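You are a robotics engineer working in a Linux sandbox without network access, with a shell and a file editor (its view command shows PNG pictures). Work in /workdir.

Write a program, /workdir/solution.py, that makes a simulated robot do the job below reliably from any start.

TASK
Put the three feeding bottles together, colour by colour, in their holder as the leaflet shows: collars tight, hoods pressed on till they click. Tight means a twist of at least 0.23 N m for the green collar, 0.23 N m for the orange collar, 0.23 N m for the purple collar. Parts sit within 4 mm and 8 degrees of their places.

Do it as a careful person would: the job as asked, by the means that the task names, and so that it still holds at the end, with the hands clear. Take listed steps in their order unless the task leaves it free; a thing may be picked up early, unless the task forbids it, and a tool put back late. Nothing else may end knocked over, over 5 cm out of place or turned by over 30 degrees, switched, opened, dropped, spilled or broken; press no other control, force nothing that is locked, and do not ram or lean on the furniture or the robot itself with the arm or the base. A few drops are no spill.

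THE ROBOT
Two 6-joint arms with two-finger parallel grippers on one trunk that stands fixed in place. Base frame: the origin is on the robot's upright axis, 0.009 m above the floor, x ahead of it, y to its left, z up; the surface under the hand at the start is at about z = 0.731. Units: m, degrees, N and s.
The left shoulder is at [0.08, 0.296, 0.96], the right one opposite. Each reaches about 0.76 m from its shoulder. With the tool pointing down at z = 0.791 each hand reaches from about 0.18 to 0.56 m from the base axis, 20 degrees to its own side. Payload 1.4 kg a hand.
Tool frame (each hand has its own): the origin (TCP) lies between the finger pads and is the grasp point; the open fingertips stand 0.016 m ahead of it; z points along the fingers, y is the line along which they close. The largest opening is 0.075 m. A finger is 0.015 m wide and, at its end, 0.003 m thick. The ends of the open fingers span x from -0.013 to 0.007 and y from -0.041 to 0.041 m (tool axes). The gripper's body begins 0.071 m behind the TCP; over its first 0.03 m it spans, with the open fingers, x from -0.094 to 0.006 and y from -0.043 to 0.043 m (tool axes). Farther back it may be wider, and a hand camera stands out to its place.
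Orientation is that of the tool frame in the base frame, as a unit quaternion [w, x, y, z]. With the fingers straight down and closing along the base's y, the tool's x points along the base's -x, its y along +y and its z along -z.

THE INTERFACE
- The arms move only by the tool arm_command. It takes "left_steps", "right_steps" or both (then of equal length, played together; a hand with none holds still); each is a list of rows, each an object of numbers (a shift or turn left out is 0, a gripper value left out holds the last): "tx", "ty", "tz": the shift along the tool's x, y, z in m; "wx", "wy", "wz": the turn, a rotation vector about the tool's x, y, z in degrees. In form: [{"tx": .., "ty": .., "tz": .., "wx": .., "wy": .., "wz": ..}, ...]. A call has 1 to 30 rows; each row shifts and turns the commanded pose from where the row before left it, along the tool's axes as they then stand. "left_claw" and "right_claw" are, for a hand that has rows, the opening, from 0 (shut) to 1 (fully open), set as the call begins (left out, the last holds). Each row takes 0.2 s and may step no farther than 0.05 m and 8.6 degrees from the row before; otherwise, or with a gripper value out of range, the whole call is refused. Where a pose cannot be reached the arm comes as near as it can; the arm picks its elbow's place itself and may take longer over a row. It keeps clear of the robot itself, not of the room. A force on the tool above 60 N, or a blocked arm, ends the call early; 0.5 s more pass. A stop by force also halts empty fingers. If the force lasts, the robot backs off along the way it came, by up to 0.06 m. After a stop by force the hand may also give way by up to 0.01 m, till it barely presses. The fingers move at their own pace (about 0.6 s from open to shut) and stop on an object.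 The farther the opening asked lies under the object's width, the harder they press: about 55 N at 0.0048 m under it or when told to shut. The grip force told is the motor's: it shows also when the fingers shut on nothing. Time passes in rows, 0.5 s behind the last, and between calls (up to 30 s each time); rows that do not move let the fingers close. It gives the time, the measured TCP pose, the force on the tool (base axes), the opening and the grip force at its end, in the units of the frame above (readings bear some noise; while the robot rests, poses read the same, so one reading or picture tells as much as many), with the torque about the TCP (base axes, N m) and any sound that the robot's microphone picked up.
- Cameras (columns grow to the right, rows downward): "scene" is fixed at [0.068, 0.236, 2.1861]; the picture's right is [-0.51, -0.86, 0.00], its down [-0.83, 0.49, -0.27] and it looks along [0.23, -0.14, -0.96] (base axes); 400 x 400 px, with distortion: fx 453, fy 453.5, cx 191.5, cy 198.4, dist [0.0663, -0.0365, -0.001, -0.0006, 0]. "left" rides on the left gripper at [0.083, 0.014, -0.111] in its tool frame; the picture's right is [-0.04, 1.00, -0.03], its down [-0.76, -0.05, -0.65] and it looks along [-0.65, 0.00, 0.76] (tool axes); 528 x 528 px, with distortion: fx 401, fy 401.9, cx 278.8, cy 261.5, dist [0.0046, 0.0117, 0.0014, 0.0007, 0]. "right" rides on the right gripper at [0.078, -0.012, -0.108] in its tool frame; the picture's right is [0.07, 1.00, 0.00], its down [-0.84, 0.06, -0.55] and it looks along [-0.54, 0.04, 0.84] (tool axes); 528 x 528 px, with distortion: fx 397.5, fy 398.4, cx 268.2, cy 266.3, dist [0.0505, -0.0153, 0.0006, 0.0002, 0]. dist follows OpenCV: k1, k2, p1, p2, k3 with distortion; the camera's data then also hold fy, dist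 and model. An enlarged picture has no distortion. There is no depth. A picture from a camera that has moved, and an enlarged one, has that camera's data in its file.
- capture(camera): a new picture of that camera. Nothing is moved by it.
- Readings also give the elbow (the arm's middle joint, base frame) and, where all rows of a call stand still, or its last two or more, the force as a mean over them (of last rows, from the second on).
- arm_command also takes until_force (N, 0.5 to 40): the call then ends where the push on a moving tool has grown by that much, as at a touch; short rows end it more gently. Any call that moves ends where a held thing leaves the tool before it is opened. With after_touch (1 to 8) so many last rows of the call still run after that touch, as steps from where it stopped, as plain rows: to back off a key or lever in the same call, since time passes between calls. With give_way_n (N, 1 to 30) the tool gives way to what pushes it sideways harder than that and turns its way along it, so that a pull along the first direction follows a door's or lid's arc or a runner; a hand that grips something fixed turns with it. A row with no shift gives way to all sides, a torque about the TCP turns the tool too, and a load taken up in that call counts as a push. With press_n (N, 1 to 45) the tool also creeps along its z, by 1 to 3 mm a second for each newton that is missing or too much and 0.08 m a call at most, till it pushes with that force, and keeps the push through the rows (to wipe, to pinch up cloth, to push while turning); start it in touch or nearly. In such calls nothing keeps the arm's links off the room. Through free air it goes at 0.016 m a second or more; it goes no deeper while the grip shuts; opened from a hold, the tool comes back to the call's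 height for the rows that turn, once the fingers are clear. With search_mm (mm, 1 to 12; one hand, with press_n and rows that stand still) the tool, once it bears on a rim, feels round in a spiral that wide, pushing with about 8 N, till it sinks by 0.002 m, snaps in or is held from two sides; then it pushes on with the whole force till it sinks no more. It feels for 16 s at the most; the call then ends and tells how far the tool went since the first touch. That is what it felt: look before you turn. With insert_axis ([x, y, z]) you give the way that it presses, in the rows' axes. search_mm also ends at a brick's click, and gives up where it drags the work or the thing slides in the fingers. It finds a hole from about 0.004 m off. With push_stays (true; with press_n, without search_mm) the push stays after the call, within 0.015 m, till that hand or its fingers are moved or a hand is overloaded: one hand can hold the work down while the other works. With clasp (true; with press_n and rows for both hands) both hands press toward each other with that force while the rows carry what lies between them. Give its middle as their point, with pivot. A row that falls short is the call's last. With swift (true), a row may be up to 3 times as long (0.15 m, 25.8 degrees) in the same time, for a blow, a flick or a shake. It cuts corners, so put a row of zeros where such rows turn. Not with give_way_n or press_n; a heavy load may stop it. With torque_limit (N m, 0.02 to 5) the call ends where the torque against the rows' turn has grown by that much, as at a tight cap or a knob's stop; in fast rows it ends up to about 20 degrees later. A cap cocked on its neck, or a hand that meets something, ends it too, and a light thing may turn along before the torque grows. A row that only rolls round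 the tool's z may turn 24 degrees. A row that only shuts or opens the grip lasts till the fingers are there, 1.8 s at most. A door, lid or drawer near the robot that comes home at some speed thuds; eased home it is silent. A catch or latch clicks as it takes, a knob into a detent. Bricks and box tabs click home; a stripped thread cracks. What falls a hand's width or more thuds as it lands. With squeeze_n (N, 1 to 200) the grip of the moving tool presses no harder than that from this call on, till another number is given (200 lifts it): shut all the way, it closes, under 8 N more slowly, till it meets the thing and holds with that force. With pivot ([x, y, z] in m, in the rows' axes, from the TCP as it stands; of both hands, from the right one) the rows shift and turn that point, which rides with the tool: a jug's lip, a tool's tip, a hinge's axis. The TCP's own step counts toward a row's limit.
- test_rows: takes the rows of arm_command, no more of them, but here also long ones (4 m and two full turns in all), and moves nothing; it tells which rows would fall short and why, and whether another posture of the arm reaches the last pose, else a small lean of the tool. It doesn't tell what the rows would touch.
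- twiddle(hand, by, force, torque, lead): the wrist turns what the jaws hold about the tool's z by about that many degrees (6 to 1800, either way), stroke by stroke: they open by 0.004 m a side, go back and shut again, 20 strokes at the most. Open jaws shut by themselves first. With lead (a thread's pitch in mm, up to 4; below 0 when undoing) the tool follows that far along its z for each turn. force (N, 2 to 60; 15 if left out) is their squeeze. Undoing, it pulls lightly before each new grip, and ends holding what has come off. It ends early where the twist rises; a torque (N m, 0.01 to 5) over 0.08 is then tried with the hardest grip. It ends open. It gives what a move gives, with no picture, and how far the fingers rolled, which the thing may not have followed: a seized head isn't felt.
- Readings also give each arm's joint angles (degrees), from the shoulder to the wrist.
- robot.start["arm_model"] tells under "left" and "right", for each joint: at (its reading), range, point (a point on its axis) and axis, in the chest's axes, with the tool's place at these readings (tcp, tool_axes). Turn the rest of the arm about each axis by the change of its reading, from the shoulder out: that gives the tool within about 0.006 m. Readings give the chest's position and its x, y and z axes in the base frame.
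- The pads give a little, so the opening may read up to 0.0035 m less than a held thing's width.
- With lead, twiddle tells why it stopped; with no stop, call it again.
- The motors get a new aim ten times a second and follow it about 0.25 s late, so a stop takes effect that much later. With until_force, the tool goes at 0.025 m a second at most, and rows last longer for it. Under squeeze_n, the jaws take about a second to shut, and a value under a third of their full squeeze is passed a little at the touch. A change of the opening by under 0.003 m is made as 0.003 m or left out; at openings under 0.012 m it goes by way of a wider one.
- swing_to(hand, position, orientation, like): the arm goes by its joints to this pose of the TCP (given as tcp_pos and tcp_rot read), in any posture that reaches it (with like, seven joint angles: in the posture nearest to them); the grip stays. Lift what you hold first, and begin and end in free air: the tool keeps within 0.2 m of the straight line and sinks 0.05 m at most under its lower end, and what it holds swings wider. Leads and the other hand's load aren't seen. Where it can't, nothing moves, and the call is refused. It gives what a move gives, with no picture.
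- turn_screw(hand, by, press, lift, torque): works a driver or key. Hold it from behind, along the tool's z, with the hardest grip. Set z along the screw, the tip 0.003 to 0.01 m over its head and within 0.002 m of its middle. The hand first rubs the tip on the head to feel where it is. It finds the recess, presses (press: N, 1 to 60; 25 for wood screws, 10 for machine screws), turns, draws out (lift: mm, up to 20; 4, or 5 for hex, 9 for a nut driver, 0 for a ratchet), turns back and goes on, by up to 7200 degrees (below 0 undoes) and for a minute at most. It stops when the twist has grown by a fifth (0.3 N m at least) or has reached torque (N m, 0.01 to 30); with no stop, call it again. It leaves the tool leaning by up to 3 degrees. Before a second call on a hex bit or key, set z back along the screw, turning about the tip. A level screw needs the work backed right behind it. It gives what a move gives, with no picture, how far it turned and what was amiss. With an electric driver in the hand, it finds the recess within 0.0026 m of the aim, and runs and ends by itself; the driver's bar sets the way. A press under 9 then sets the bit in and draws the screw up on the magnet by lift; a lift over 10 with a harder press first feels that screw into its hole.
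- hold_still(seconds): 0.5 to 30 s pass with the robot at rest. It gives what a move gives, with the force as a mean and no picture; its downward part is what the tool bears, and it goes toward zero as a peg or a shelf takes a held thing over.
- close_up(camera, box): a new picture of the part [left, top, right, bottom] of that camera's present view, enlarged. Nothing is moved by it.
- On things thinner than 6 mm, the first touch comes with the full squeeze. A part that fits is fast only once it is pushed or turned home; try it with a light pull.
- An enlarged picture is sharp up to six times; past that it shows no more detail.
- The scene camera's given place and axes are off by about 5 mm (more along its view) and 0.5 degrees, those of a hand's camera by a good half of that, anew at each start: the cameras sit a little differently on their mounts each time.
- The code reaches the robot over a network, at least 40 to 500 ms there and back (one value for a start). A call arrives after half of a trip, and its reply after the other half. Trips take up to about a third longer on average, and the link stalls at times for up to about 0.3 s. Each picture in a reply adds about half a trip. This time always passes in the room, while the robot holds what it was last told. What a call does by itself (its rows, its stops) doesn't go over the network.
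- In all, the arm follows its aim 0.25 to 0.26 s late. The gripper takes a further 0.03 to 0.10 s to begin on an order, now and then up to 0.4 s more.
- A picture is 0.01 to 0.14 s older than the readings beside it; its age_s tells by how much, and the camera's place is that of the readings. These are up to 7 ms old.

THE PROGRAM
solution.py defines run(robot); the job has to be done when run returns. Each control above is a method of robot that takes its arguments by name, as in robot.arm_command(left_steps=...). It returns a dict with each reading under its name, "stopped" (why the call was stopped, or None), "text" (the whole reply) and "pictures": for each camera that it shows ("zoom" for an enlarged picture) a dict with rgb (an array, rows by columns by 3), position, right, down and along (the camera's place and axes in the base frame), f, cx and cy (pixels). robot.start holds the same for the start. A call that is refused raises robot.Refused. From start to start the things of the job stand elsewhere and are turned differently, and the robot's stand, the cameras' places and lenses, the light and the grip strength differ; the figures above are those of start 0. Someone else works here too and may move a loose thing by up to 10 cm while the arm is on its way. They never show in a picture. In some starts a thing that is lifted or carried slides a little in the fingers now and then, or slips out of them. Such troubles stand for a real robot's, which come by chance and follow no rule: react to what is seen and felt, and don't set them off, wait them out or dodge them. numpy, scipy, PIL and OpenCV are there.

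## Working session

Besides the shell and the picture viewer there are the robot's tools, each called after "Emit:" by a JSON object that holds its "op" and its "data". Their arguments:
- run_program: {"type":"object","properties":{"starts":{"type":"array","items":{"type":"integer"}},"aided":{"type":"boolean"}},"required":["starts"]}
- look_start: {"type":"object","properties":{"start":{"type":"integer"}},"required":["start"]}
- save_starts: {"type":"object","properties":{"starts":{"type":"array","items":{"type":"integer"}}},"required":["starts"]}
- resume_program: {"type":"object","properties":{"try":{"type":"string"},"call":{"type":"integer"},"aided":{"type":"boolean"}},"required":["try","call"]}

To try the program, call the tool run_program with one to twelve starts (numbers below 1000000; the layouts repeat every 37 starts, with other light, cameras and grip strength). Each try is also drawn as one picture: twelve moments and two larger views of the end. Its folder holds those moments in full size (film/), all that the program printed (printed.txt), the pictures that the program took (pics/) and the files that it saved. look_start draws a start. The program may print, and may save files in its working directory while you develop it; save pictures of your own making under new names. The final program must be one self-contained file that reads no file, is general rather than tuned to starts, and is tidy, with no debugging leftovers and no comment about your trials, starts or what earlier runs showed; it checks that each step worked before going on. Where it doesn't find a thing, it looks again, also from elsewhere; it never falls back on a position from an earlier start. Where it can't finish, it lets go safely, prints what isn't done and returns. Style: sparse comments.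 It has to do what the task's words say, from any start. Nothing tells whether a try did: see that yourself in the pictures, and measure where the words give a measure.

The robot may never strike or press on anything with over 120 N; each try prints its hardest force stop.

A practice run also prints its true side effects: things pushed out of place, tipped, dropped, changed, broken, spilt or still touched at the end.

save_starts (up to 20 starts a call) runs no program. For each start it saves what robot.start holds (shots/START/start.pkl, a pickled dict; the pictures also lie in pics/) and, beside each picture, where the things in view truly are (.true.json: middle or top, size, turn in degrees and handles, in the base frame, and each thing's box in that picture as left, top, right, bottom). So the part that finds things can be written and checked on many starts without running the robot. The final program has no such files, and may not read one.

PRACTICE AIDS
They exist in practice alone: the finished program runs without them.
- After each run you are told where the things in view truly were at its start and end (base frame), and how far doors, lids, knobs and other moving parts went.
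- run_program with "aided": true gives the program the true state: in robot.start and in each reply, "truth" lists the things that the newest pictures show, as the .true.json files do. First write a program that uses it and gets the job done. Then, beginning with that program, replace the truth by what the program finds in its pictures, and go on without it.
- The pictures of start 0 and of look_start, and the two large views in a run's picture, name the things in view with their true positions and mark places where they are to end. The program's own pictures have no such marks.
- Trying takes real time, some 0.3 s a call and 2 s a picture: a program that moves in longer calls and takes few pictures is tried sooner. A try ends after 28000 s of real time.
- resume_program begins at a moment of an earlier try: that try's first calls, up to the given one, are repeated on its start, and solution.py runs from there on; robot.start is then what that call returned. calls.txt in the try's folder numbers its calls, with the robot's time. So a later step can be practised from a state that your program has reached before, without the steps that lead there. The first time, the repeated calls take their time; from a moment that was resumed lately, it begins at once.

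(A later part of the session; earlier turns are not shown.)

```bash
cd /workdir; cat src/b_vision.py; cat dev/hooks.py
```

```text
# ---------------------------------------------------------------- outlines in pictures

class Shape:
    """A solid of revolution at nominal size; its profile (radius, height in mm) runs up the outside."""

    def __init__(self, profile, painted=None, creases=()):
        self.p = p = np.array(profile, float) / 1000
        self.radius, self.height = p.max(0)
        self.middle = UP * self.height / 2
        self.solid = cv2.fillPoly(np.zeros((720, 200), np.uint8), [np.int32(np.round(p * 5000 + [0, 10]))], 1)
        self.d = d = unit(np.diff(p, axis=0))
        self.n = n = d[:, ::-1] * [1, -1]
        faces = np.arange(len(d))
        self.paint = np.isin(faces, faces if painted is None else painted)
        self.painted = np.outer((p[:-1, 1] + p[1:, 1])[self.paint] / 2, UP)
        self.crease = np.isin(faces, creases)
        self.convex = (n * np.roll(d, 1, 0)).sum(1) > 0.01
        counts = np.maximum(1, np.linalg.norm(np.diff(p, axis=0), axis=1) / 0.002).astype(int)
        self.along = np.concatenate([i + (np.arange(m) + 0.5) / m for i, m in enumerate(counts)])
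        self.around = np.array([(i, a) for i in faces[1:]
                                for a in np.linspace(0, 2 * np.pi, int(p[i, 0] * 3000), endpoint=False)])

    def depth(self, R):
        """How far the lowest point lies under the middle in the attitude R."""
        return (self.p[:, 0] * np.hypot(*R[:2, 2]) - (self.p[:, 1] - self.height / 2) * R[2, 2]).max()

    def inside(self, X):
        return self.solid[np.clip(X[..., 2] * 5000 + 10.5, 0, 719).astype(int),
                          np.clip(np.hypot(X[..., 0], X[..., 1]) * 5000 + 0.5, 0, 199).astype(int)] > 0

    def blocks(self, X, D):
        return self.inside(X + np.arange(0.001, 0.08, 0.001)[:, None, None] * D).any(0)

    @staticmethod
    def spun(rz, angle):
        return np.c_[rz[:, 0] * np.cos(angle), rz[:, 0] * np.sin(angle), rz[:, 1]]

    def points(self, at, angle):
        return self.spun(np.array([np.interp(at, np.arange(len(self.p)), v) for v in self.p.T]).T, angle)

    def outline(self, eye):
        """Visible edge points, their outward normals across the view, and which of them bound the colour."""
        rho, n = np.hypot(*eye[:2]), self.n
        k = n[:, 1] * (eye[2] - self.p[:-1, 1]) - n[:, 0] * self.p[:-1, 0]
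        flank = np.repeat(self.along[(np.abs(k) < n[:, 0] * rho)[self.along.astype(int)]], 2)
        f = flank.astype(int)
        fa = np.arccos(-k[f] / n[f, 0] / rho) * (-1) ** np.arange(len(f))
        i, a = self.around[:, 0].astype(int), self.around[:, 1]
        below, above = (n[j, 0] * rho * np.cos(a) + k[j] > 0 for j in (i - 1, i))
        rim = (below != above) & self.convex[i]
        border = (below & above) * (1 * self.paint[i - 1] - self.paint[i])
        keep = rim | (border != 0) | (below & above & self.crease[i])
        paint = np.r_[self.paint[f], (rim & self.paint[i - below] | (border != 0))[keep]]
        i, border = i[keep], np.r_[0 * f, border[keep]]
        at, a = np.r_[flank, i], np.r_[fa, a[keep]] + np.arctan2(eye[1], eye[0])
        X = self.points(at, a)
        N = self.spun(np.r_[n[f], unit(n[i - 1] + n[i])], a)
        D = unit(eye - X)
        M = unit(np.cross(D, np.r_[self.spun(self.d[f], a[:len(f)]), np.cross(UP, X[len(f):])]))
        M *= np.sign(np.where(border, M[:, 2] * border, (M * N).sum(1)))[:, None]
        shown = ~self.blocks(X + 0.0005 * N, D)
        paint &= (border != 0) | ~self.blocks(X + 0.0012 * M, -D)
        self.last = np.c_[at, a][shown]  #DEV
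        return X[shown], M[shown], paint[shown]

    def skin(self, eye):
        """Points spread over the visible coloured surface, and the area that each shows."""
        at = self.along[self.paint[self.along.astype(int)]]
        at, a = np.repeat(at, 12), np.arange(12 * len(at)) * 0.53
        X, N = self.points(at, a), self.spun(self.n[at.astype(int)], a)
        area = (unit(eye - X) * N).sum(1) * np.hypot(X[:, 0], X[:, 1])
        shown = (area > 0) & ~self.blocks(X + 0.0005 * N, unit(eye - X))
        return X[shown], area[shown]


SHAPES = {
    "ring": Shape([(28, 0), (32, 0), (32, 22), (30.5, 22), (25.5, 19), (25.5, 0), (28, 0)], creases=(2, 4)),
    "bottle": Shape([(0, 0), (23.2, 0), (25, 1.8), (25, 54), (25, 71.9), (25, 73.7), (19.1, 84.2), (19.1, 100),
                     (15.9, 100), (15.9, 85), (0, 85)], painted=(3,), creases=(8,)),
    "nipple": Shape([(0, 0), (13, 0), (13, 4), (18.5, 4), (18.5, 6), (12.8, 6), (12.8, 17), (12.2, 21), (10.5, 24.4),
                     (7.9, 26.8), (5, 27.8), (5.6, 35), (4.8, 39.8), (0, 41.4)]),
    "collar": Shape([(22, 0), (24.2, 0), (24.2, 14.4), (21.5, 14.4), (21.5, 20), (13.3, 20), (13.3, 15), (20, 15),
                     (20, 0), (22, 0)], creases=(4, 5, 8)),
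    "hood": Shape([(0, 0), (24.05, 0), (24.05, 37.7), (23.7, 39.8), (22.8, 41.6), (20.5, 43.1), (10, 44.7), (0, 45.3)]),
    CLOSED: Shape([(0, 0), (23.2, 0), (25, 1.8), (25, 54), (25, 71.9), (25, 73.7), (19.1, 84.2), (19.1, 88), (24.2, 88),
                   (24.2, 102.4), (21.5, 102.4), (21.5, 108), (13, 108), (13, 113), (12.2, 117), (10.5, 120.4),
                   (7.9, 122.8), (5, 123.8), (5.6, 131), (4.8, 135.8), (0, 137.4)], painted=(3, 7, 8, 9, 10, 11),
                  creases=(11,)),
}
KEYS = {"green": (-1, 0.95, 0.05), "orange": (0.9, -0.45, -0.45), "purple": (0.3, -1.25, 0.95),
        "cream": (0.9, 0.4, -1.3)}
FINGER = np.array([(0.007, 0, 0.016), (0.007, 0.003, 0.016), (-0.007, 0, 0.016), (-0.007, 0.003, 0.016),
                   (0.008, 0, -0.06), (0.008, 0.025, -0.055), (-0.095, 0, -0.05), (-0.095, 0.025, -0.055)])
FINGERTIP = np.array([0.007, 0.0012, 0.0145])


def keyed(rgb, colour):
    """How strongly pixels show a colour, whatever their brightness."""
    return np.log(rgb + 12) @ np.float32(KEYS[colour])


def colour_cast(rgb):
    """The tint of the whitest tenth of a picture."""
    px = np.float32(rgb[:400:3, ::3]).reshape(-1, 3)
    px = px[px.max(1) < 250]
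    white = px[px.min(1) >= np.percentile(px.min(1), 90)].mean(0) / [0.95, 1, 0.99]
    return np.clip(white / white.mean(), 0.85, 1.15)


def camera_pose(pic):
    return pose(pic["position"], rot(rotvec(np.array([pic["right"], pic["down"], pic["along"]]).T)))


class Match:
    """A shape fitted to a picture: pose T in the camera frame, edge points X and their planes of sight N."""

    def __init__(self, T, X=(), N=(), w=(), quality=0.0, shown=0.0):
        self.T, self.X, self.N, self.w, self.quality, self.shown = T, X, N, w, quality, shown


class Picture:
    """A hand camera's picture. Poses here are in its frame, with lengths divided by the set's scale."""

    def __init__(self, pic, mount, opening, cast):
        self.img = np.float32(pic["rgb"] / cast)
        self.size = np.array(self.img.shape[1::-1])
        self.f = np.array([pic["f"], pic.get("fy", pic["f"])])
        self.c = np.array([pic["cx"], pic["cy"]])
        self.dist = np.array(pic.get("dist", np.zeros(5)), float)
        self.slopes, self.warp = {}, np.eye(3)
        self.free = np.ones(self.img.shape[:2], np.uint8)
        body = [(x, y, z) for x in (0.004, -0.09) for y in (-0.06, 0.06) for z in (-0.058, -0.1)]
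        for part in (body, FINGER + [0, opening / 2, 0], (FINGER + [0, opening / 2, 0]) * [1, -1, 1]):
            cv2.fillConvexPoly(self.free, cv2.convexHull(np.int32(self.project(apply(inv(mount), part)))), 0)
        self.free = cv2.erode(self.free, np.ones((9, 9), np.uint8), borderValue=0)

    def squashed(self, direction, to):
        """The same picture, for fitting a thing that is squashed along a direction."""
        picture = copy.copy(self)
        picture.warp = np.eye(3) + (to - 1) * np.outer(direction, direction)
        return picture

    def project(self, x):
        x = x @ self.warp
        u, v = np.moveaxis(x[..., :2] / np.maximum(x[..., 2:], 1e-3), -1, 0)
        k1, k2, p1, p2, k3 = self.dist
        r = np.minimum(u * u + v * v, 1.3)
        g = 1 + r * (k1 + r * (k2 + r * k3)) + 2 * np.clip(p1 * v + p2 * u, -0.01, 0.01)
        return np.stack([u * g + p2 * r, v * g + p1 * r], -1) * self.f + self.c

    def rays(self, px):
        x = np.c_[(px - self.c) / self.f, np.ones(len(px))]
        for _ in range(4):
            x[:, :2] += (px - self.project(x)) / self.f / np.diag(self.warp)[:2]
        return unit(x)

    def at(self, image, px):
        u, v = np.clip(np.round(px), 0, self.size - 1).astype(int).T
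        return image[v, u]

    def visible(self, shape, T, others=()):
        """The outline less what the fingers, the frame and other things hide, and the share that is left."""
        X, M, paint = shape.outline(inv(T)[:3, 3])
        x, m = apply(T, X), M @ T[:3, :3].T
        ok = self.open_to(x, others)
        self.last = shape.last[ok]  #DEV
        return X[ok], x[ok], m[ok], paint[ok], ok.mean() if len(ok) else 0.0

    def open_to(self, x, others):
        ok = (x[:, 2] > 0.03) & (self.at(self.free, self.project(x)) > 0)
        d, far = unit(x), np.linalg.norm(x, axis=1)
        for shape, T in others:
            c, r = apply(T, shape.middle), np.hypot(shape.radius, shape.height / 2)
            near = ok & (np.linalg.norm(np.cross(d, c), axis=1) < r)
            if near.any():
                t = np.minimum(d[near] @ c + np.arange(-r, r, 0.002)[:, None], far[near] - 0.003)
                ok[near] = ~shape.inside(apply(inv(T), t[..., None] * d[near])).any(0)
        return ok

    def scores(self, shape, colour, T, reach, others=()):
        """How well the outline fits when shifted by up to reach steps of two pixels."""
        _, x, m, paint, shown = self.visible(shape, T, others)
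        colour = colour if paint.sum() >= 12 else None
        if colour not in self.slopes:
            K = cv2.GaussianBlur(keyed(self.img, colour) if colour else np.log(self.img + 12), (0, 0), 2.5 if colour else 2)
            g = np.stack(np.gradient(np.atleast_3d(K), axis=(1, 0)), -1)[::2, ::2]
            g = np.take_along_axis(g, (g * g).sum(3, keepdims=True).argmax(2)[..., None], 2)[:, :, 0]
            g = g * self.free[::2, ::2, None] * -6
            self.slopes[colour] = np.pad(g / (np.linalg.norm(g, axis=2, keepdims=True) + 0.1),
                                         ((80, 80), (80, 80), (0, 0)))
        x, m = (x[paint][::2], m[paint][::2]) if colour else (x[::2], m[::2])
        px = self.project(x)
        total = np.zeros((2 * reach + 1,) * 2, np.float32)
        for (u, v), n in zip(np.round(px / 2).astype(int) + 80, np.float32(unit(self.project(x + 1e-4 * m) - px))):
            across = self.slopes[colour][v - reach:v + reach + 1, u - reach:u + reach + 1] @ n
            total += (np.maximum(across, 0) if colour else 0.8 * np.abs(across)) ** 3
        return total / max(len(x), 20) * min(1, shown / 0.6)

    def shift(self, x, by):
        """The turn about the camera that shifts the point x in the picture."""
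        return pose(R=rot(swing(unit(x), self.rays(self.project(x)[None] + by)[0])))

    def peaks(self, shape, colour, T, reach, others=(), count=1):
        S = self.scores(shape, colour, T, reach, others)
        for _ in range(count):
            _, score, _, where = cv2.minMaxLoc(S)
            cv2.circle(S, where, 8, 0, -1)
            c = apply(T, shape.middle)
            yield score, pose(apply(self.shift(c, 2 * (np.array(where) - reach)), c) - c) @ T

    def edges(self, shape, colour, T, reach, others):
        """For each outline point, the best edge within reach pixels across it."""
        X, x, m, paint, shown = self.visible(shape, T, others)
        if len(X) < 12:
            return None
        px, tangent = self.project(x), unit(np.cross(m, x))
        t = unit(self.project(x + 1e-4 * tangent) - px)
        n = t[:, ::-1] * [-1, 1]
        k = np.arange(-reach - 4, reach + 4.1, 0.5)
        line = px[:, None] + k[:, None] * n[:, None]
        rgb = sum(cv2.remap(self.img, np.float32(line + j * t[:, None]), None, cv2.INTER_LINEAR,
                            borderMode=cv2.BORDER_REPLICATE) for j in (-1, 0, 1)) / 3
        slope = gaussian_filter1d(rgb, 1.5, axis=1, order=1)
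        G = 2 * np.linalg.norm(slope, axis=2)
        W = G / (G + 5)
        clear = (G > 1.7) & (np.linalg.norm(slope / (rgb + 25), axis=2) > 0.015)
        if colour and paint.sum() >= 12:
            K = uniform_filter1d(keyed(rgb, colour), 3, axis=1)
            inner, outer = np.roll(K, 4, 1), np.roll(K, -4, 1)
            own = max(np.median(K[paint].max(1)), 0.2)
            W[paint] *= (np.clip((inner - outer) / 0.2, 0, 1) * np.clip((inner / own - 0.3) / 0.25, 0, 1))[paint]
            clear = W > 0.15
        W *= (G >= np.roll(G, 1, 1)) & (G > np.roll(G, -1, 1)) & (np.abs(k) <= reach)
        i, j = np.arange(len(W)), np.argmax(W * np.exp(-0.5 * (k / reach) ** 2), 1).clip(1, len(k) - 2)
        a, b, c = G[i, j - 1], G[i, j], G[i, j + 1]
        found = k[j] + np.clip(0.25 * (c - a) / np.maximum(2 * b - a - c, 1e-3), -0.5, 0.5)
        N = unit(np.cross(self.rays(px + found[:, None] * n), tangent))
        return X, N, W[i, j], clear[i, j] & (W[i, j] > 0), paint, shown

    def misses(self, match, T):
        """Pixel misses of a match's edges at the pose T, and their slopes by shift and turn."""
        x = match.X @ T[:3, :3].T
        per = self.f[0] / np.linalg.norm(x + T[:3, 3], axis=1)
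        return (match.N * (x + T[:3, 3])).sum(1) * per, np.c_[match.N, np.cross(x, match.N)] * per[:, None]

    def trace(self, shape, colour, T, others, lean, reaches):
        """Draws the pose onto the edges (of a colour, or any); lean is how far the given axis may be off."""
        axis = T[:3, 2]
        for reach in reaches:
            found = self.edges(shape, colour, T, reach, others)
            if found is None:
                return Match(T)
            X, N, strength, clear, paint, shown = found
            match = Match(T, X, N, shown=shown)
            match.idx = self.last  #DEV
            for _ in range(4):
                r, J = self.misses(match, T)
                match.w = strength ** 2 / (1 + (r / (0.3 * reach)) ** 2) ** 2
                H, g = normal_equations(J, r, match.w)
                H += np.diag([1e4] * 3 + [lean ** -2] * 3)
                H[3:, 3:] += 1e8 * np.outer(T[:3, 2], T[:3, 2])
                g[3:] += swing(axis, T[:3, 2]) / lean ** 2
                step = -np.linalg.solve(H, g)
                match.T = T = pose(T[:3, 3] + step[:3], rot(step[3:]) @ T[:3, :3])
        good = clear & (np.abs(self.misses(match, T)[0]) < 1.2)
        match.quality = np.average(good, weights=1 + paint) ** (1 if colour and paint.sum() >= 12 else 2)
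        match.good = good  #DEV
        return match

    def coloured(self, shape, colour, T, others):
        """The share of a shape's coloured surface that shows the colour."""
        skin, area = shape.skin(inv(T)[:3, 3])
        ok = self.open_to(apply(T, skin), others)
        if ok.sum() < 8:
            return 1.0
        K = keyed(self.at(self.img, self.project(apply(T, skin[ok]))), colour)
        return np.average(K > 0.35 * max(np.percentile(K, 70), 0.2 if colour == "cream" else 0.4), weights=area[ok])

    def fit(self, shape, colour, T, others=(), lean=0.01, reaches=(6, 4, 2.5, 2)):
        """A match by the edges of the colour or, before a ground of like colour, by plain edges."""
        best = Match(T, quality=-1)
        for key in dict.fromkeys((colour, None)):
            match = self.trace(shape, key, T, others, lean, reaches)
            match.quality *= self.coloured(shape, colour, match.T, others) if colour else 1
            best = max(best, match, key=lambda m: m.quality)
            if best.quality > 0.75:
                break
        return best

    def find(self, shape, colour, T, reach, others=(), lean=0.01):
        """The best match within reach pixels of a pose."""
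        guesses = [T] + [G for key in dict.fromkeys((colour, None))
                         for _, G in self.peaks(shape, key, T, min(int(reach / 2), 78), others, 2)]
        return max((self.fit(shape, colour, G, others, lean) for G in guesses),
                   key=lambda m: m.quality * min(1, m.shown / 0.4))

    def fingertips(self, mount, opening):
        """The shift of the camera on its mount that the two fingertips show, and how surely."""
        dark = np.log(cv2.GaussianBlur(self.img, (0, 0), 0.7).max(2) + 15)
        rays, sure, half = [], [], opening / 2 + FINGERTIP[1]
        for side in (1, -1):
            corners = np.array([(0, 0, 0), (0, -1.2, 0), (0, 1.2, 0), (0, 4, -14), (-12, 3, -14), (-12, -1.2, 0)])
            px = self.project(apply(inv(mount), (FINGERTIP + [0, opening / 2, 0] + corners / 1000) * [1, side, 1]))
            hull = cv2.convexHull(np.int32((px - px[0] + [14.5, 9.5]) * 8))
            mask = cv2.resize(cv2.fillConvexPoly(np.ones((192, 232), np.float32), hull, 0), (29, 24),
                              interpolation=cv2.INTER_AREA)
            patch = cv2.getRectSubPix(dark, (89, 84), (px[0, 0], px[0, 1] + 2.5))
            S = cv2.matchTemplate(patch, cv2.GaussianBlur(mask, (0, 0), 1), cv2.TM_CCOEFF_NORMED)
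            _, score, _, where = cv2.minMaxLoc(cv2.resize(S, None, fx=5, fy=5, interpolation=cv2.INTER_CUBIC))
            rays.append(mount[:3, :3] @ self.rays(px[:1] - 30 + (np.array(where) - 2) / 5)[0])
            sure.append(score)
        far = np.linalg.lstsq(np.c_[rays[0], -rays[1]], [0, 2 * half, 0], rcond=None)[0]
        return FINGERTIP * [1, 0, 1] - mount[:3, 3] - far @ rays / 2, min(sure)


def normal_equations(J, r, w):
    """Of a weighted edge fit, allowing for a blur that swells or shrinks the whole outline a little."""
    mean, total = w @ J, w.sum() + 1 / 0.25 ** 2
    return J.T @ (J * w[:, None]) - np.outer(mean, mean) / total, J.T @ (w * r) - mean * (w @ r) / total



import pickle, time, io, os, traceback
np.set_printoptions(precision=3, suppress=True, linewidth=220)
_LOG = open('log.txt', 'w'); _R = None
def log(*a):
    print(f'[{_R.n} {_R.clock}]', *[round(float(x), 4) if isinstance(x, (float, np.floating)) else (np.round(x, 1) if isinstance(x, np.ndarray) and np.abs(x).max() > 5 else np.round(x, 2) if isinstance(x, np.ndarray) and (len(x) != 3 or np.abs(x).max() > 1) else x) for x in a], file=_LOG, flush=True)
class Rec:
    def __init__(s, robot):
        s.r, s.n, s.clock, s.calls, s.start, s.Refused = robot, 0, 0, [], robot.start, robot.Refused
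        s.truth = robot.start.get('truth'); s.n0 = 0
    def __getattr__(s, name):
        def call(**k):
            s.n += 1
            try: r = getattr(s.r, name)(**k)
            except s.Refused as e:
                log('REFUSED', name, e); s.calls.append((name, k, e.args)); raise
            s.clock = r.get('clock', s.clock); s.truth = r.get('truth') or s.truth
            s.calls.append((name, k, {**r, 'pictures': {c: {**p, 'rgb': None} for c, p in r['pictures'].items()}}))
            extra = [l for l in r['text'].split('\n') if l and not l.startswith(('left_', 'right_', 'chest', 'clock', 'taken', 'stops so far')) and 'joints allow' not in l and 'of its own' not in l]
            if (extra or r['stopped']) and (name != 'test_rows' or 'short' in r['text']): log('>>', name, r['stopped'], extra)
            return r
        return call
def show(view):
    view.n = _R.n
    log('view', ' '.join(f'{t.colour[0]}{t.kind[0]}:{m.quality:.2f}' + (f'/{m.miss:.1f}' if t in view.matches else f'!{m.shown:.1f}') for t, m in view.fits.items()), view.play.x / DEG)
def st(arm, tag, T=None):
    t = arm.tool
    log(tag, *(('err', (t[:3, 3] - T[:3, 3]) * 1000, np.round(rotvec(t[:3, :3] @ T[:3, :3].T) / DEG, 1)) if T is not None else ()), 'gap %.3f' % np.linalg.norm((arm.tcp(arm.aim) - arm.tcp(arm.read))[:3, 3]), 'F', arm.force, 'M', arm.moment, 'open', round(arm.opening * 1000, 1), arm.reply[arm.name + '_finger_force'])
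def brief(*names):
    out = []
    for x in _R.truth or []:
        if any(n in x['name'] for n in names): out.append(f"{x['name'].split()[-1]} {x['centre'][:2]} z{x['foot_top_z'][0]} yaw{x['yaw']} tilt{x['tilt']} ")
    if out: log('   T', *out)
_KEPT = []
def keep(cell, arm, thing, T):
    _KEPT.append((_R.n, thing.kind, thing.colour, T, arm.cal.mount, cell.world.scale, np.median(arm.cal.casts[:12], 0), arm.tool)); brief(thing.kind if thing.kind == 'nipple' else thing.colour + (' feed' if thing.kind == 'bottle' else ' ' + thing.kind))
def truths():
    out = []
    for x in _R.truth or []:
        n = x['name'].split(); c = np.array(x['centre'])
        if n[-1] == 'holder':
            a = np.radians(x['yaw']); out += [('ring', col, c + k * .078 * x['size'][0] / .232 * np.array([np.cos(a), np.sin(a), 0]), x) for k, col in zip((-1, 0, 1), COLOURS)]
        else: out.append((n[-1], n[0].replace('silicone', 'cream'), c, x))
    return out
def report(cell):
    w = cell.world; log('scale*232', w.scale * 232, [x['size'][0] for k, c, p, x in truths() if k == 'ring'][:1], 'tray z', w.height(TRAY), 'views', len(w.views), [len(v.matches) for v in w.views])
    for a in cell.arms:
        x = a.cal.error.x; log(a.name, 'off', x[:6] / DEG, 'base', x[6:9] * 1000, x[9:12] / DEG, 'sag', x[12:14] / DEG, 'mount', x[14:17] * 1000, x[17:] / DEG, 'tips', len(a.cal.tips), a.cal.error.prior[14:17] * 1000, np.std(a.cal.tips, 0) * 1000)
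    for t in w.things:
        ms = [v.matches[t] for v in w.views if t in v.matches]
        log(t, t.middle, len(ms), np.median([m.quality for m in ms] or [0]), np.median([m.miss for m in ms] or [0]))
class _P(pickle.Pickler):
    def persistent_id(s, o):
        if o is _R: return 'robot'
        if isinstance(o, type) and globals().get(o.__name__) is o and o.__module__ == __name__: return 'class ' + o.__name__
        if isinstance(o, Shape): return 'shape ' + [k for k, v in SHAPES.items() if v is o][0]
class _U(pickle.Unpickler):
    def persistent_load(s, i):
        return _R if i == 'robot' else globals()[i[6:]] if i[0] == 'c' else SHAPES[i[6:]]
def checkpoint(cell, tag):
    for v in cell.world.views[:-1]: v.picture.img = v.picture.free = None; v.picture.slopes = {}
    _P(open(f'ck_{_R.n}_{tag}.pkl', 'wb')).dump((cell, _R.n)); log('CHECKPOINT', tag)
def restore(path):
    cell, _R.n = _U(open(path, 'rb')).load(); _R.n0 = _R.n
    if 'Job' in globals(): cell.__class__ = Job
    for a in cell.arms:
        a.cal.__dict__.setdefault('casts', [])
        if not hasattr(a, 'sent'): a.note(_R.start); a.anchor(); a.droop = np.array([0, .1, .1, .1, 0, 0]) * DEG
    return cell
_run = run
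def run(robot):
    global _R
    _R = Rec(robot); t0 = time.process_time()
    try: (experiment if 'experiment' in globals() else _run)(_R)
    except Exception: log(traceback.format_exc()); print('CRASH')
    finally:
        log('cpu', time.process_time() - t0)
        pickle.dump(_KEPT, open('kept.pkl', 'wb'))
        pickle.dump((robot.start, _R.n0, _R.calls), open('calls.pkl', 'wb'))
```

```bash
cd /workdir; cat L T; ls runs | tail -20; ls runs/031_start7; grep -n "press\|hood" runs/031_start7/log.txt | cut -c1-220 | head -70
```

```text
#!/bin/bash
cut -c1-260 /workdir/runs/$1/log.txt | sed "s/  */ /g; s/'//g; s/name: //; s/centre: //; s/\[ /[/g; s/ \]/]/g"
#!/bin/bash
# ./T run from to
./L $1 | awk -v a=$2 -v b=$3 '{n=substr($1,2)+0} n>=a && n<=b' | grep -v "${4:-settle}" | cut -c1-${W:-190}
028_start36
029_start7
030_start7
031_start0
031_start18
031_start19
031_start20
031_start28
031_start7
toy0
toy10
toy12
toy19
toy20
toy23
toy28
toy36
toy5
toy7
toy9
calls.pkl
calls.txt
ck_141_s1.pkl
ck_259_s2.pkl
ck_324_s4.pkl
ck_63_survey.pkl
ck_678_s5.pkl
ck_710_trouble.pkl
ck_790_s6.pkl
ck_913_s6.pkl
film
film.png
kept.pkl
log.txt
pics
printed.txt
solution.py
21:[39 62.7] adopt green hood [ 0.419 -0.439  0.753] 0.9373 0.9773
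25:[39 62.7] adopt orange hood [ 0.435 -0.293  0.753] 0.8001 0.8401
26:[39 62.7] adopt purple hood [ 0.426 -0.355  0.753] 0.7765 0.8165
47:[63 105.1] green hood [ 0.417 -0.441  0.776] 5 0.8673 0.1988
51:[63 105.1] orange hood [ 0.434 -0.295  0.776] 5 0.8312 0.2111
52:[63 105.1] purple hood [ 0.425 -0.358  0.776] 5 0.7928 0.2265
325:[404 984.4]    T bottle [0.34, -0.061] z0.938 yaw-161.0 tilt37  collar [0.34, -0.089] z1.008 yaw-175.0 tilt37  hood [0.413, -0.443] z0.753 yaw98.0 tilt0 
330:[410 992.8]    T bottle [0.339, -0.061] z0.938 yaw-161.0 tilt38  collar [0.339, -0.089] z1.009 yaw-177.0 tilt38  hood [0.413, -0.443] z0.753 yaw98.0 tilt0 
441:[552 1339.6]    T bottle [0.34, -0.061] z0.934 yaw22.0 tilt37  collar [0.34, -0.089] z1.001 yaw-38.0 tilt37  hood [0.43, -0.297] z0.753 yaw-37.0 tilt0 
446:[558 1348.0]    T bottle [0.339, -0.061] z0.935 yaw22.0 tilt37  collar [0.339, -0.089] z1.001 yaw-40.0 tilt37  hood [0.43, -0.297] z0.753 yaw-37.0 tilt0 
516:[655 1600.3]    T bottle [0.34, -0.062] z0.933 yaw154.0 tilt37  collar [0.34, -0.09] z1.003 yaw-14.0 tilt37  hood [0.421, -0.36] z0.753 yaw-74.0 tilt0 
521:[661 1608.7]    T bottle [0.339, -0.062] z0.933 yaw154.0 tilt37  collar [0.339, -0.09] z1.002 yaw-16.0 tilt37  hood [0.421, -0.36] z0.753 yaw-74.0 tilt0 
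531:[678 1654.5] plan green hood 1.5625
532:[678 1654.5] hover right green hood [ 0.416 -0.441  0.754] 0.0 [-22.2  27.5 120.    9.5   1.2   3.5]
537:[687 1677.6]    T hood [0.413, -0.442] z0.753 yaw98.0 tilt0 
538:[688 1681.6] hover right green hood [0.466 0.017 0.856] 0.0 [36.9 44.1 66.1 46.6  2.6  3.5]
540:[692 1691.0]    T hood [0.463, 0.017] z0.902 yaw157.0 tilt0 
541:[692 1691.0] held green hood 0.6986 [-0.037  0.087 -0.261] [-0.681  0.648  0.317]
546:[700 1716.5] press 10 err [-0.29  1.48  3.71] [0.3 0.  0.2] gap 0.050 F [ 0.   0.3 10.7] M [-0.15  0.11  0.  ] open 46.3 60.0
547:[701 1718.0] press 16 err [-1.17  1.07  2.2 ] [0.1 0.  0.2] gap 0.077 F [ 0.6  0.1 14.9] M [-0.26  0.11  0.03] open 46.3 59.1
548:[702 1719.6] press 24 err [-3.59 -0.45 -0.47] [-0.4  0.6  0.3] gap 0.111 F [-0.8 -0.2 22.6] M [-0.29  0.24  0.06] open 46.3 59.2
549:[703 1721.2] press 32 err [-5.4 -2.3 -7.3] [-1.2  1.4  0.2] gap 0.141 F [ 0.2  0.5 29.5] M [-0.45  0.19  0.  ] open 46.3 59.3
550:[704 1722.8] press 40 err [-5.7 -2.7 -8.9] [-1.3  1.3  0.3] gap 0.174 F [ 0.5  1.3 34.7] M [-0.42  0.21 -0.02] open 46.3 59.4
551:[705 1724.3] press 48 err [ -5.3  -3.2 -10.2] [-1.4  1.5  0.2] gap 0.198 F [-0.4  1.5 40.1] M [-0.39  0.09  0.02] open 46.4 59.1
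553:[710 1735.0] misfit green hood 0.4732 0.955 [-0.15 -1.01  1.  ] [ 0.657  0.869 -0.   ]
554:[710 1735.0] TROUBLE the green hood doesn't seem to sit right
557:[717 1748.0] misfit green hood 0.4226 1.0 [ 0.546 -0.533 -0.797] [-0.205  0.89   0.   ]
559:[720 1752.1] misfit green hood 0.5259 1.0 [ 0.35 -0.41 -1.91] [-1.08  0.14  0.  ]
564:[728 1765.3] plan orange hood 1.3469
565:[728 1765.3] hover right orange hood [ 0.433 -0.295  0.754] 0.744 [ -0.3  32.7 108.9  29.1  11.2  42.7]
571:[738 1789.8]    T hood [0.43, -0.297] z0.753 yaw-37.0 tilt0 
572:[739 1793.8] hover right orange hood [ 0.454 -0.056  0.856] 0.0533 [30.6 41.8 68.  57.2  4.8 13.2]
574:[743 1801.6]    T hood [0.452, -0.059] z0.905 yaw-35.0 tilt0 
575:[743 1801.6] held orange hood 0.9429 [0.166 0.237 0.397] [-1.    1.09  0.27]
579:[750 1823.8] press 10 err [-1.07 -0.38  3.43] [-0.   0.2  0.1] gap 0.037 F [0.1 0.4 9.7] M [0.01 0.15 0.  ] open 46.0 59.2
581:[751 1825.3] press 16 err [-2.72 -1.79  2.57] [-0.2  0.7 -0. ] gap 0.057 F [-0.9 -1.2 15.9] M [0.02 0.28 0.  ] open 46.0 59.0
582:[752 1826.9] press 24 err [-6.7 -2.7 -0.4] [-0.4  1.6  0.2] gap 0.082 F [ 0.  -0.5 23.5] M [0.05 0.36 0.01] open 46.0 58.7
583:[753 1828.5] press 32 err [-9.1 -3.1 -5.9] [-0.6  2.5  0.3] gap 0.105 F [ 1.4 -0.1 29.7] M [0.13 0.3  0.04] open 46.0 58.8
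585:[754 1830.1] press 40 err [ -6.2  -4.1 -12. ] [-1.3  2.1  0.3] gap 0.129 F [ 0.4  2.2 36.4] M [-0.3   0.01  0.02] open 46.0 59.8
587:[759 1840.2] misfit orange hood 0.81 1.0 [ 0.128 -0.975  0.24 ] [-1.38 -1.02  0.  ]
588:[759 1840.2]    T holder [0.453, -0.058] z0.749 yaw-99.0 tilt0  bottle [0.452, -0.057] z0.757 yaw44.0 tilt0  hood [0.452, -0.057] z0.855 yaw-36.0 tilt0 
589:[759 1840.2] plan purple hood 0.6523
590:[759 1840.2] hover right purple hood [ 0.423 -0.357  0.754] 0.0 [ -9.6  34.7 105.4  32.1   1.3   3.3]
596:[769 1865.3]    T hood [0.421, -0.359] z0.753 yaw-74.0 tilt0 
597:[770 1869.2] hover right purple hood [ 0.443 -0.13   0.856] 0.3872 [23.8 36.2 77.4 59.6  6.9 32.2]
599:[774 1877.5]    T hood [0.44, -0.132] z0.903 yaw-11.0 tilt0 
600:[774 1877.5] held purple hood 0.8858 [ 0.024 -0.191 -0.575] [ 0.03  -0.083 -0.005]
603:[780 1896.9] press 10 err [-2.06 -1.95  4.  ] [-0.3 -0.3 -0.1] gap 0.030 F [-0.3 -1.   8.2] M [-0.13  0.04  0.01] open 46.6 60.3
604:[781 1898.5] press 16 err [-2.15 -1.65  3.57] [-0.4 -0.1 -0. ] gap 0.047 F [-1.4 -1.5 15.1] M [-0.26  0.08  0.01] open 46.6 59.7
605:[782 1900.1] press 24 err [-2.23 -1.63  2.54] [-0.8  0.1 -0. ] gap 0.069 F [-1.  0. 24.] M [-0.36  0.13  0.  ] open 46.6 59.9
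606:[783 1901.6] press 32 err [-4.32 -3.66 -3.3 ] [-1.2  1.1 -0. ] gap 0.085 F [-0.2  0.9 29.4] M [-0.38  0.06 -0.01] open 46.6 60.2
607:[784 1903.2] press 40 err [-4.91 -3.15 -4.41] [-1.3  1.2 -0. ] gap 0.106 F [-1.   0.8 36.1] M [-0.43  0.02  0.03] open 46.6 60.2
608:[785 1904.8] press 48 err [-3.9 -2.3 -5.7] [-1.2  0.8  0.1] gap 0.128 F [-0.4  1.5 42. ] M [-0.55 -0.1  -0.03] open 46.6 59.5
610:[790 1915.1] misfit purple hood 0.8768 1.0 [-0.05  0.23 -1.83] [-0.477 -0.66   0.   ]
611:[790 1915.1]    T holder [0.453, -0.058] z0.749 yaw-99.0 tilt0  bottle [0.441, -0.132] z0.757 yaw161.0 tilt0  hood [0.441, -0.132] z0.856 yaw-15.0 tilt0 
614:[797 1928.0] misfit green hood 0.287 1.0 [ 0.18  0.08 -2.1 ] [-0.443  0.102  0.   ]
616:[800 1932.1] misfit green hood 0.2239 1.0 [ 0.04  0.45 -2.86] [-0.021  0.153  0.   ]
618:[803 1937.2] misfit green hood 0.2235 1.0 [ 0.24  0.21 -2.94] [ 0.028  0.015 -0.   ]
620:[808 1947.5] misfit orange hood 0.8457 1.0 [-0.338 -0.859  0.335] [ 1.09 -0.84  0.  ]
622:[811 1950.4] misfit purple hood 0.8132 1.0 [ 0.12  0.19 -3.85] [ 0.917 -0.388  0.   ]
624:[816 1960.8] examine green hood 0.825 0.7477 [0.47  0.005 0.827] [-0.132  0.502  0.855]
626:[819 1969.0] examine green hood 0.7035 0.5536 [0.473 0.014 0.821] [-0.291  0.105  0.951]
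627:[819 1969.0] examined green hood [0.472 0.008 0.822] [-0.204  0.342  0.917] [np.float64(1.8392465893569334), np.float64(3.6698477904905484)] 67.9982
628:[819 1969.0]    T hood [0.482, 0.224] z0.744 yaw-141.0 tilt90  hood [0.452, -0.057] z0.855 yaw-36.0 tilt0  hood [0.441, -0.132] z0.856 yaw-15.0 tilt0 
630:[822 1975.1] hunt green hood 1 green []
631:[822 1975.1] hunt green hood 1 None []
632:[822 1975.1] hunt green hood 13 green []
633:[822 1975.1] hunt green hood 13 None []
634:[822 1975.1]    T hood [0.482, 0.224] z0.744 yaw-141.0 tilt90  hood [0.452, -0.057] z0.855 yaw-36.0 tilt0  hood [0.441, -0.132] z0.856 yaw-15.0 tilt0 
636:[825 1982.6] hunt green hood 1 green []
```

```bash
cd /workdir; cat dev/toy.py; cat tmp/toys.sh; cat tmp/ed.py
```

```text
"""toy.py layout [event ...]   events: slip:kind:how(up|lie|inv)[:n]  move:kind  move:holder:nloads  slide:kind"""
import os; os.environ['OMP_NUM_THREADS']=os.environ['OPENBLAS_NUM_THREADS']='1'
import sys,json,pickle,time,numpy as np,types
lay=int(sys.argv[1]); events=[e.split(':') for e in sys.argv[2:]]
d=f'/workdir/runs/toy{lay}'; os.makedirs(d,exist_ok=True); os.chdir(d)
S=types.ModuleType('sol'); sys.modules['sol']=S; exec(compile(open('/workdir/solution.py').read(),'/workdir/solution.py','exec'),S.__dict__)
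S.checkpoint=lambda c,t: S.log('CHECKPOINT',t)
from sol import pose,rot,inv,apply,unit,UP,DEG,SHAPES,COLOURS,KINDS,chain,inverse,jacobian,rotvec,Rotation,flat,swing,turned,cv2,PAD
cv2.setNumThreads(0)
rng=np.random.default_rng(lay)
RGB={'green':(40,160,80),'orange':(230,120,30),'purple':(110,60,170),'cream':(225,205,150)}
class P:
    def __init__(s,kind,colour,T): s.kind,s.colour,s.T,s.shape,s.turn,s.on=kind,colour,T,SHAPES[kind],0,None
class Toy:
    class Refused(Exception): pass
    def __init__(t):
        t.start=st=pickle.load(open(f'/workdir/shots/{lay%37}/start.pkl','rb')); t.clock=0
        L={(x['name'],round(x['centre'][1],2)):x for f in('scene','left','right') for x in json.load(open(f'/workdir/shots/{lay%37}/pics/000_{f}.true.json'))['things']}.values()
        h=[x for x in L if 'holder' in x['name']][0]; t.s=s=h['size'][0]/.232; t.z=h['foot_top_z'][0]+.004; a=np.radians(h['yaw']); t.P=[]
        for k,c in zip((-1,0,1),COLOURS): t.P.append(P('ring',c,pose(np.r_[np.array(h['centre'][:2])+k*.078*s*np.array([np.cos(a),np.sin(a)]),t.z+.0043*s])))
        for x in L:
            n=x['name'].split()
            if n[-1] in KINDS: t.P.append(P(n[-1],n[0].replace('silicone','cream'),pose(np.r_[x['centre'][:2],t.z])))
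        for kind in KINDS:
            have=[p for p in t.P if p.kind==kind]
            for c in (['cream']*(3-len(have)) if kind=='nipple' else set(COLOURS)-{p.colour for p in have}):
                m=np.mean([p.T[:3,3] for p in have],0)
                q=min((q for q in m+rng.normal(size=(300,3))*[.03,.08,0] if all(flat(q,p.T[:3,3])>.07 for p in t.P)),key=lambda q:flat(q,m)); t.P.append(P(kind,c,pose(q)))
        t.trays=[np.mean([p.T[:3,3] for p in t.P if p.kind in ks],0) for ks in(KINDS[:2],KINDS[2:])]
        t.A={}
        for n in('left','right'):
            a=S.Arm(t,n); t.A[n]=types.SimpleNamespace(base=a.base,q=a.read,cmd=a.sent,mount=a.cal.given_mount,off=rng.normal(size=6)*[.7,.7,1,2,2,2]*DEG,open=.075,held=None,F=np.zeros(6),n=n)
        t.picks={k:0 for k in KINDS+(S.CLOSED,)}
    def tool(t,a,q=None): return chain(a.base,(a.q if q is None else q)+a.off)[0]
    def floor(t,x): return t.z if min(flat(x,c) for c in t.trays)<.17 else t.z-.004*t.s
    def support(t,p):
        x=p.T[:3,3]; b=[b for b in t.P if b is not p and b.kind in(['ring'] if 'bottle' in p.kind else ['bottle',S.CLOSED]) and flat(b.T[:3,3],x)<.012]
        if b and p.T[2,2]>.9: return b[0].T[2,3]+(S.HOW[p.kind].seat-.0055*min(p.turn,500)/500*(p.kind=='collar'))*t.s,b[0]
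        return t.floor(x)+(p.shape.depth(p.T[:3,:3])-p.T[2,2]*p.shape.height/2)*t.s,None
    def reply(t,text='',stopped=None):
        r={'text':text,'stopped':stopped,'pictures':{},'clock':round(t.clock,1)}
        for n,a in t.A.items():
            T=chain(a.base,a.q)[0]; x,y,z,w=Rotation.from_matrix(T[:3,:3]).as_quat()
            r.update({n+'_tcp_pos':T[:3,3],n+'_tcp_rot':[w,x,y,z],n+'_gripper_width':a.open,n+'_force':a.F[:3],n+'_moment':a.F[3:],n+'_finger_force':0})
        return r
    def test_rows(t,**k): return t.reply()
    def hold_still(t,**k): return t.reply()
    def swing_to(t,hand,**k): a=t.A[hand]; a.cmd=chain(a.base,a.q)[0]; return t.reply()
    def event(t,*key):
        for e in events:
            if tuple(e[:2])==key and (len(e)<4 or t.picks[key[1]]>=int(e[3])): events.remove(e); return e
    def free(t,p,x,far):
        return next(q for q in (x+rng.uniform(-1,1,3)*[far,far,0]*(1+i/100) for i in range(999)) if all(flat(q,o.T[:3,3])>(.07 if p.kind!='bottle' else .09) for o in t.P if o is not p))
    def rest(t,p):
        c=apply(p.T,p.shape.middle*t.s); ax=p.T[:3,2]; tilt=np.arccos(np.clip(ax[2],-1,1))/DEG
        to=0 if tilt<{'bottle':26,S.CLOSED:20,'hood':42,'nipple':48,'collar':62}[p.kind] else 113 if p.kind=='nipple' else 90 if tilt<135 else 180
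        R=rot(swing(ax,unit(ax*[1,1,0])*np.sin(to*DEG)+UP*np.cos(to*DEG)))@p.T[:3,:3]; z0=p.T[2,3]-t.support(p)[0]
        p.T=pose(c-R@p.shape.middle*t.s,R); p.T[2,3],b=t.support(p); p.on=b
        if b: S.log('TOY seated',p.kind,flat(p.T[:3,3],b.T[:3,3])*1000,z0*1000,p.turn); p.T[:2,3]=b.T[:2,3]
        else: S.log('TOY rest',p.kind,tilt,to,z0*1000)
    def arm_command(t,**k):
        n='left' if 'left_steps' in k else 'right'; a=t.A[n]; text=''; assert 0<len(k[n+'_steps'])<=30
        if n+'_claw' in k:
            want=k[n+'_claw']*.075; T=t.tool(a)
            o=t.A['left' if n=='right' else 'right']
            if a.held and want>a.open:
                if o.held is not a.held: t.rest(a.held)
                else: o.H=inv(t.tool(o))@o.held.T
                a.held=None
            if not a.held:
                for p in t.P[::-1]:
                    x=apply(inv(p.T)@T,PAD)/t.s; w=2*max([r for r in np.arange(0,.03,.0002) for dz in(-.005,0,.005) if p.shape.inside(np.array([r,0,x[2]+dz]))],default=0)*t.s
                    if p.kind!='ring' and np.hypot(*x[:2])<.012 and want<w<a.open+.002: a.held,want=p,w; y=apply(inv(T),apply(p.T,UP*x[2]*t.s))[1]
                if a.held:
                    a.H=inv(T)@a.held.T; a.H[1,3]-=y; t.picks[a.held.kind]+=1; a.rows=0
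                a.open=want
        qs=[inverse(a.base,a.cmd)]
        for row in k[n+'_steps']:
            v=np.array([row[c] for c in('tx','ty','tz','wx','wy','wz')]); lim=3 if k.get('swift') else 1
            if np.linalg.norm(v[:3])>.05*lim or np.linalg.norm(v[3:])>8.6*lim: raise t.Refused('long row')
            a.cmd=a.cmd@pose(v[:3],rot(v[3:]*DEG)); qs.append(inverse(a.base,a.cmd))
        for q in [(x+2*y+z)/4 for x,y,z in zip(qs[1:],qs[2:],qs[3:])]+qs[-1:]:
            a.q=q; t.clock+=.2; a.F=np.zeros(6); p=a.held
            o=t.A['left' if n=='right' else 'right']
            if p and o.held is p:
                ax=p.T[:3,2]; X=t.tool(a)@a.H; d=-rotvec(X[:3,:3]@p.T[:3,:3].T)@ax/DEG; go=np.clip(d,0,530-p.turn); p.turn+=go; a.H=a.H@pose(R=rot(UP*go*DEG))
                a.F[3:]=ax*.13*(d-go); o.F=-a.F
                if d>go: a.q=inverse(a.base,turned(t.tool(a),ax*(d-go)*DEG,X[:3,3]))-a.off
            elif p:
                old=p.T; z,b=t.support(p); f=0; at=(t.tool(a)@a.H)[:3,3]
                if at[2]<z:
                    for _ in range(8):
                        T=t.tool(a); X=T@a.H; J=jacobian(a.base,a.q+a.off); J[:3]+=np.cross(J[3:].T,X[:3,3]-T[:3,3]).T
                        e=np.r_[(b.T[:2,3] if b else old[:2,3])-X[:2,3],z-X[2,3],swing(X[:3,2],UP)[:2]]; J=J[:5]
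                        if not b: e,J=e[2:3],J[2:3]
                        f=np.linalg.solve(J/S.STIFFNESS@J.T,e+J@(a.q-q)); a.q=q+J.T@f/S.STIFFNESS
                    a.F[2]=f[2] if b else f[0]
                p.T=t.tool(a)@a.H
                if b and p.kind=='collar' and a.F[2]>6:
                    p.turn=min(500,p.turn-rotvec(p.T[:3,:3]@old[:3,:3].T)[2]/DEG); a.F[5]=.008*a.F[2] if p.turn>497 else .03
                if b and p.kind=='hood' and a.F[2]>12 and not p.turn: text='heard: snap'; p.turn=1e-9
                a.rows+=p.T[2,3]>z+.01
                if a.rows>25:
                    if t.event('slide',p.kind): a.H=turned(a.H,np.array([0,.15,0]),PAD)@pose([.002,0,-.004])
                    e=t.event('slip',p.kind)
                    if e:
                        R=rot(UP*rng.uniform(0,7))@rot([0,{'up':0,'lie':95,'inv':180}[e[2]]*DEG,0]); p.T=pose(t.free(p,p.T[:3,3],.04)-R@p.shape.middle,R); t.rest(p); a.held=None; a.open=0
                        return t.reply('the held thing left the tool','the held thing left the tool')
            T=t.tool(a); B=S.hand_balls(a.open); X=apply(T,B[:,:3])
            for o in t.P:
                if o is p or np.linalg.norm(o.T[:3,3]-T[:3,3])>.3: continue
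                x=apply(inv(o.T),X)/t.s
                if o.shape.inside(x).any(): S.log('TOY HIT',n,o.colour,o.kind); t.hits=getattr(t,'hits',0)+1
                if o.kind!='ring' and not o.on and np.linalg.norm(apply(o.T,UP*o.shape.height)-T[:3,3])<.09 and t.event('move',o.kind): o.T=pose(t.free(o,o.T[:3,3],.07)); t.rest(o)
            for e in events:
                if e[:2]==['move','holder'] and sum(t.picks.values())>int(e[2]):
                    events.remove(e); M=pose([-.06,.01,0])@turned(np.eye(4),UP*.15,t.P[1].T[:3,3])
                    for o in t.P:
                        if o.kind=='ring' or o.on and o is not p: o.T=M@o.T
        t.clock+=.7
        return t.reply(text)
    def capture(t,camera):
        a=t.A[camera]; pic=dict(t.start['pictures'][camera]); C=chain(a.base,a.q)[0]@a.mount
        pic.update(position=C[:3,3],right=C[:3,0],down=C[:3,1],along=C[:3,2]); Pc=S.Picture(pic,a.mount,a.open,1); V=inv(t.tool(a)@a.mount)
        img=np.full((1056,1056,3),(180,190,188),np.uint8); Q=[]
        for p in t.P:
            if np.abs(Pc.project(apply(V,p.T[:3,3]))-264).max()>600: continue
            pr=p.shape.p; m=np.maximum(1,np.linalg.norm(np.diff(pr,axis=0),axis=1)//.006).astype(int); at=np.r_[np.concatenate([i+np.arange(k)/k for i,k in enumerate(m)]),len(m)]
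            an=np.linspace(0,2*np.pi,33); G=p.shape.points(np.repeat(at,33),np.tile(an,len(at))).reshape(len(at),33,3)*t.s; G=apply(p.T,G)
            if a.held is p and p.kind=='nipple': G=apply(t.tool(a),apply(inv(t.tool(a)),G)*[1,.8,1])
            G=apply(V,G); q=np.stack([G[:-1,:-1],G[:-1,1:],G[1:,1:],G[1:,:-1]],2).reshape(-1,4,3); N=unit(np.cross(q[:,2]-q[:,0],q[:,3]-q[:,1])); c=q.mean(1)
            col=np.where(np.repeat(p.shape.paint[at[:-1].astype(int)],32)[:,None],RGB[p.colour],(150,150,155))*(.75+.25*(N@V[:3,2]))[:,None]
            for i in np.flatnonzero(((N*c).sum(1)<0)&(q[:,:,2].min(1)>.02)): Q.append((-np.linalg.norm(c[i]),q[i],col[i]))
        for sd in(1,-1): Q.append((-.13,apply(inv(a.mount),(S.FINGER+[0,a.open/2,0])*[1,sd,1]),np.array([30,30,30])))
        Q.sort(key=lambda x:x[0]); px=np.int32((Pc.project(np.vstack([q for _,q,_ in Q]))*2+.5)*16); i=0
        for _,q,col in Q: cv2.fillConvexPoly(img,cv2.convexHull(px[i:i+len(q)]),col.tolist(),8,4); i+=len(q)
        pic['rgb']=np.uint8(np.clip(cv2.GaussianBlur(cv2.resize(img,(528,528),interpolation=cv2.INTER_AREA),(0,0),.7)+rng.normal(size=(528,528,1)),0,255))
        if os.environ.get('PICS'): cv2.imwrite(f'{S._R.n:04d}.png',pic['rgb'][...,::-1])
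        return {'text':'','stopped':None,'pictures':{camera:pic}}
if not hasattr(S,'log'): S.log=lambda *a: None
_log=S.log
def log(*a):
    if a and a[0]=='closed':
        b=[p for p in t.P if p.kind=='bottle' and p.colour==a[1]][0]; top=[p for p in t.P if p.on is b]; assert len(top)==2
        b.kind,b.shape,b.turn=S.CLOSED,SHAPES[S.CLOSED],max(p.turn for p in top)-float(os.environ.get('LOOSE',0)); t.P=[p for p in t.P if p not in top]
    _log(*a)
S.log=log
t=Toy(); t0=time.time(); S.run(t)
ok=all(p.on and (p.kind=='nipple' or p.on.colour==p.colour) and p.kind in(S.CLOSED,'hood') and (p.kind!=S.CLOSED or p.turn>529) and (p.kind!='hood' or p.turn>0) for p in t.P[3:])
print('toy',sys.argv[1:],'OK' if ok else 'FAILED','hits',getattr(t,'hits',0),'clock',round(t.clock),'real',round(time.time()-t0),'unused',events)
#!/bin/bash
# each line of stdin: args
xargs -P2 -L1 bash -c 'env $( [ "$1" = LOOSE ] && echo LOOSE=60 ) timeout 900 python3 dev/toy.py $0 $( [ "$1" = LOOSE ] || echo "$@" ) 2>&1 | grep -v ": done" | tail -6 | cut -c1-220'
import sys
def sub(f, a, b, n=1):
    p='/workdir/src/'+f if '/' not in f else f
    s=open(p).read()
    assert s.count(a)>=1, ('missing', f, a[:60])
    assert n==0 or s.count(a)==n, ('count', s.count(a), f, a[:60])
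    open(p,'w').write(s.replace(a,b))
def between(f, a, b, new):
    p='/workdir/src/'+f if '/' not in f else f
    s=open(p).read()
    assert s.count(a)==1, ('start', s.count(a), a)
    i=s.index(a); j=s.index(b,i+1) if b else len(s)
    open(p,'w').write(s[:i]+new+s[j:])
```

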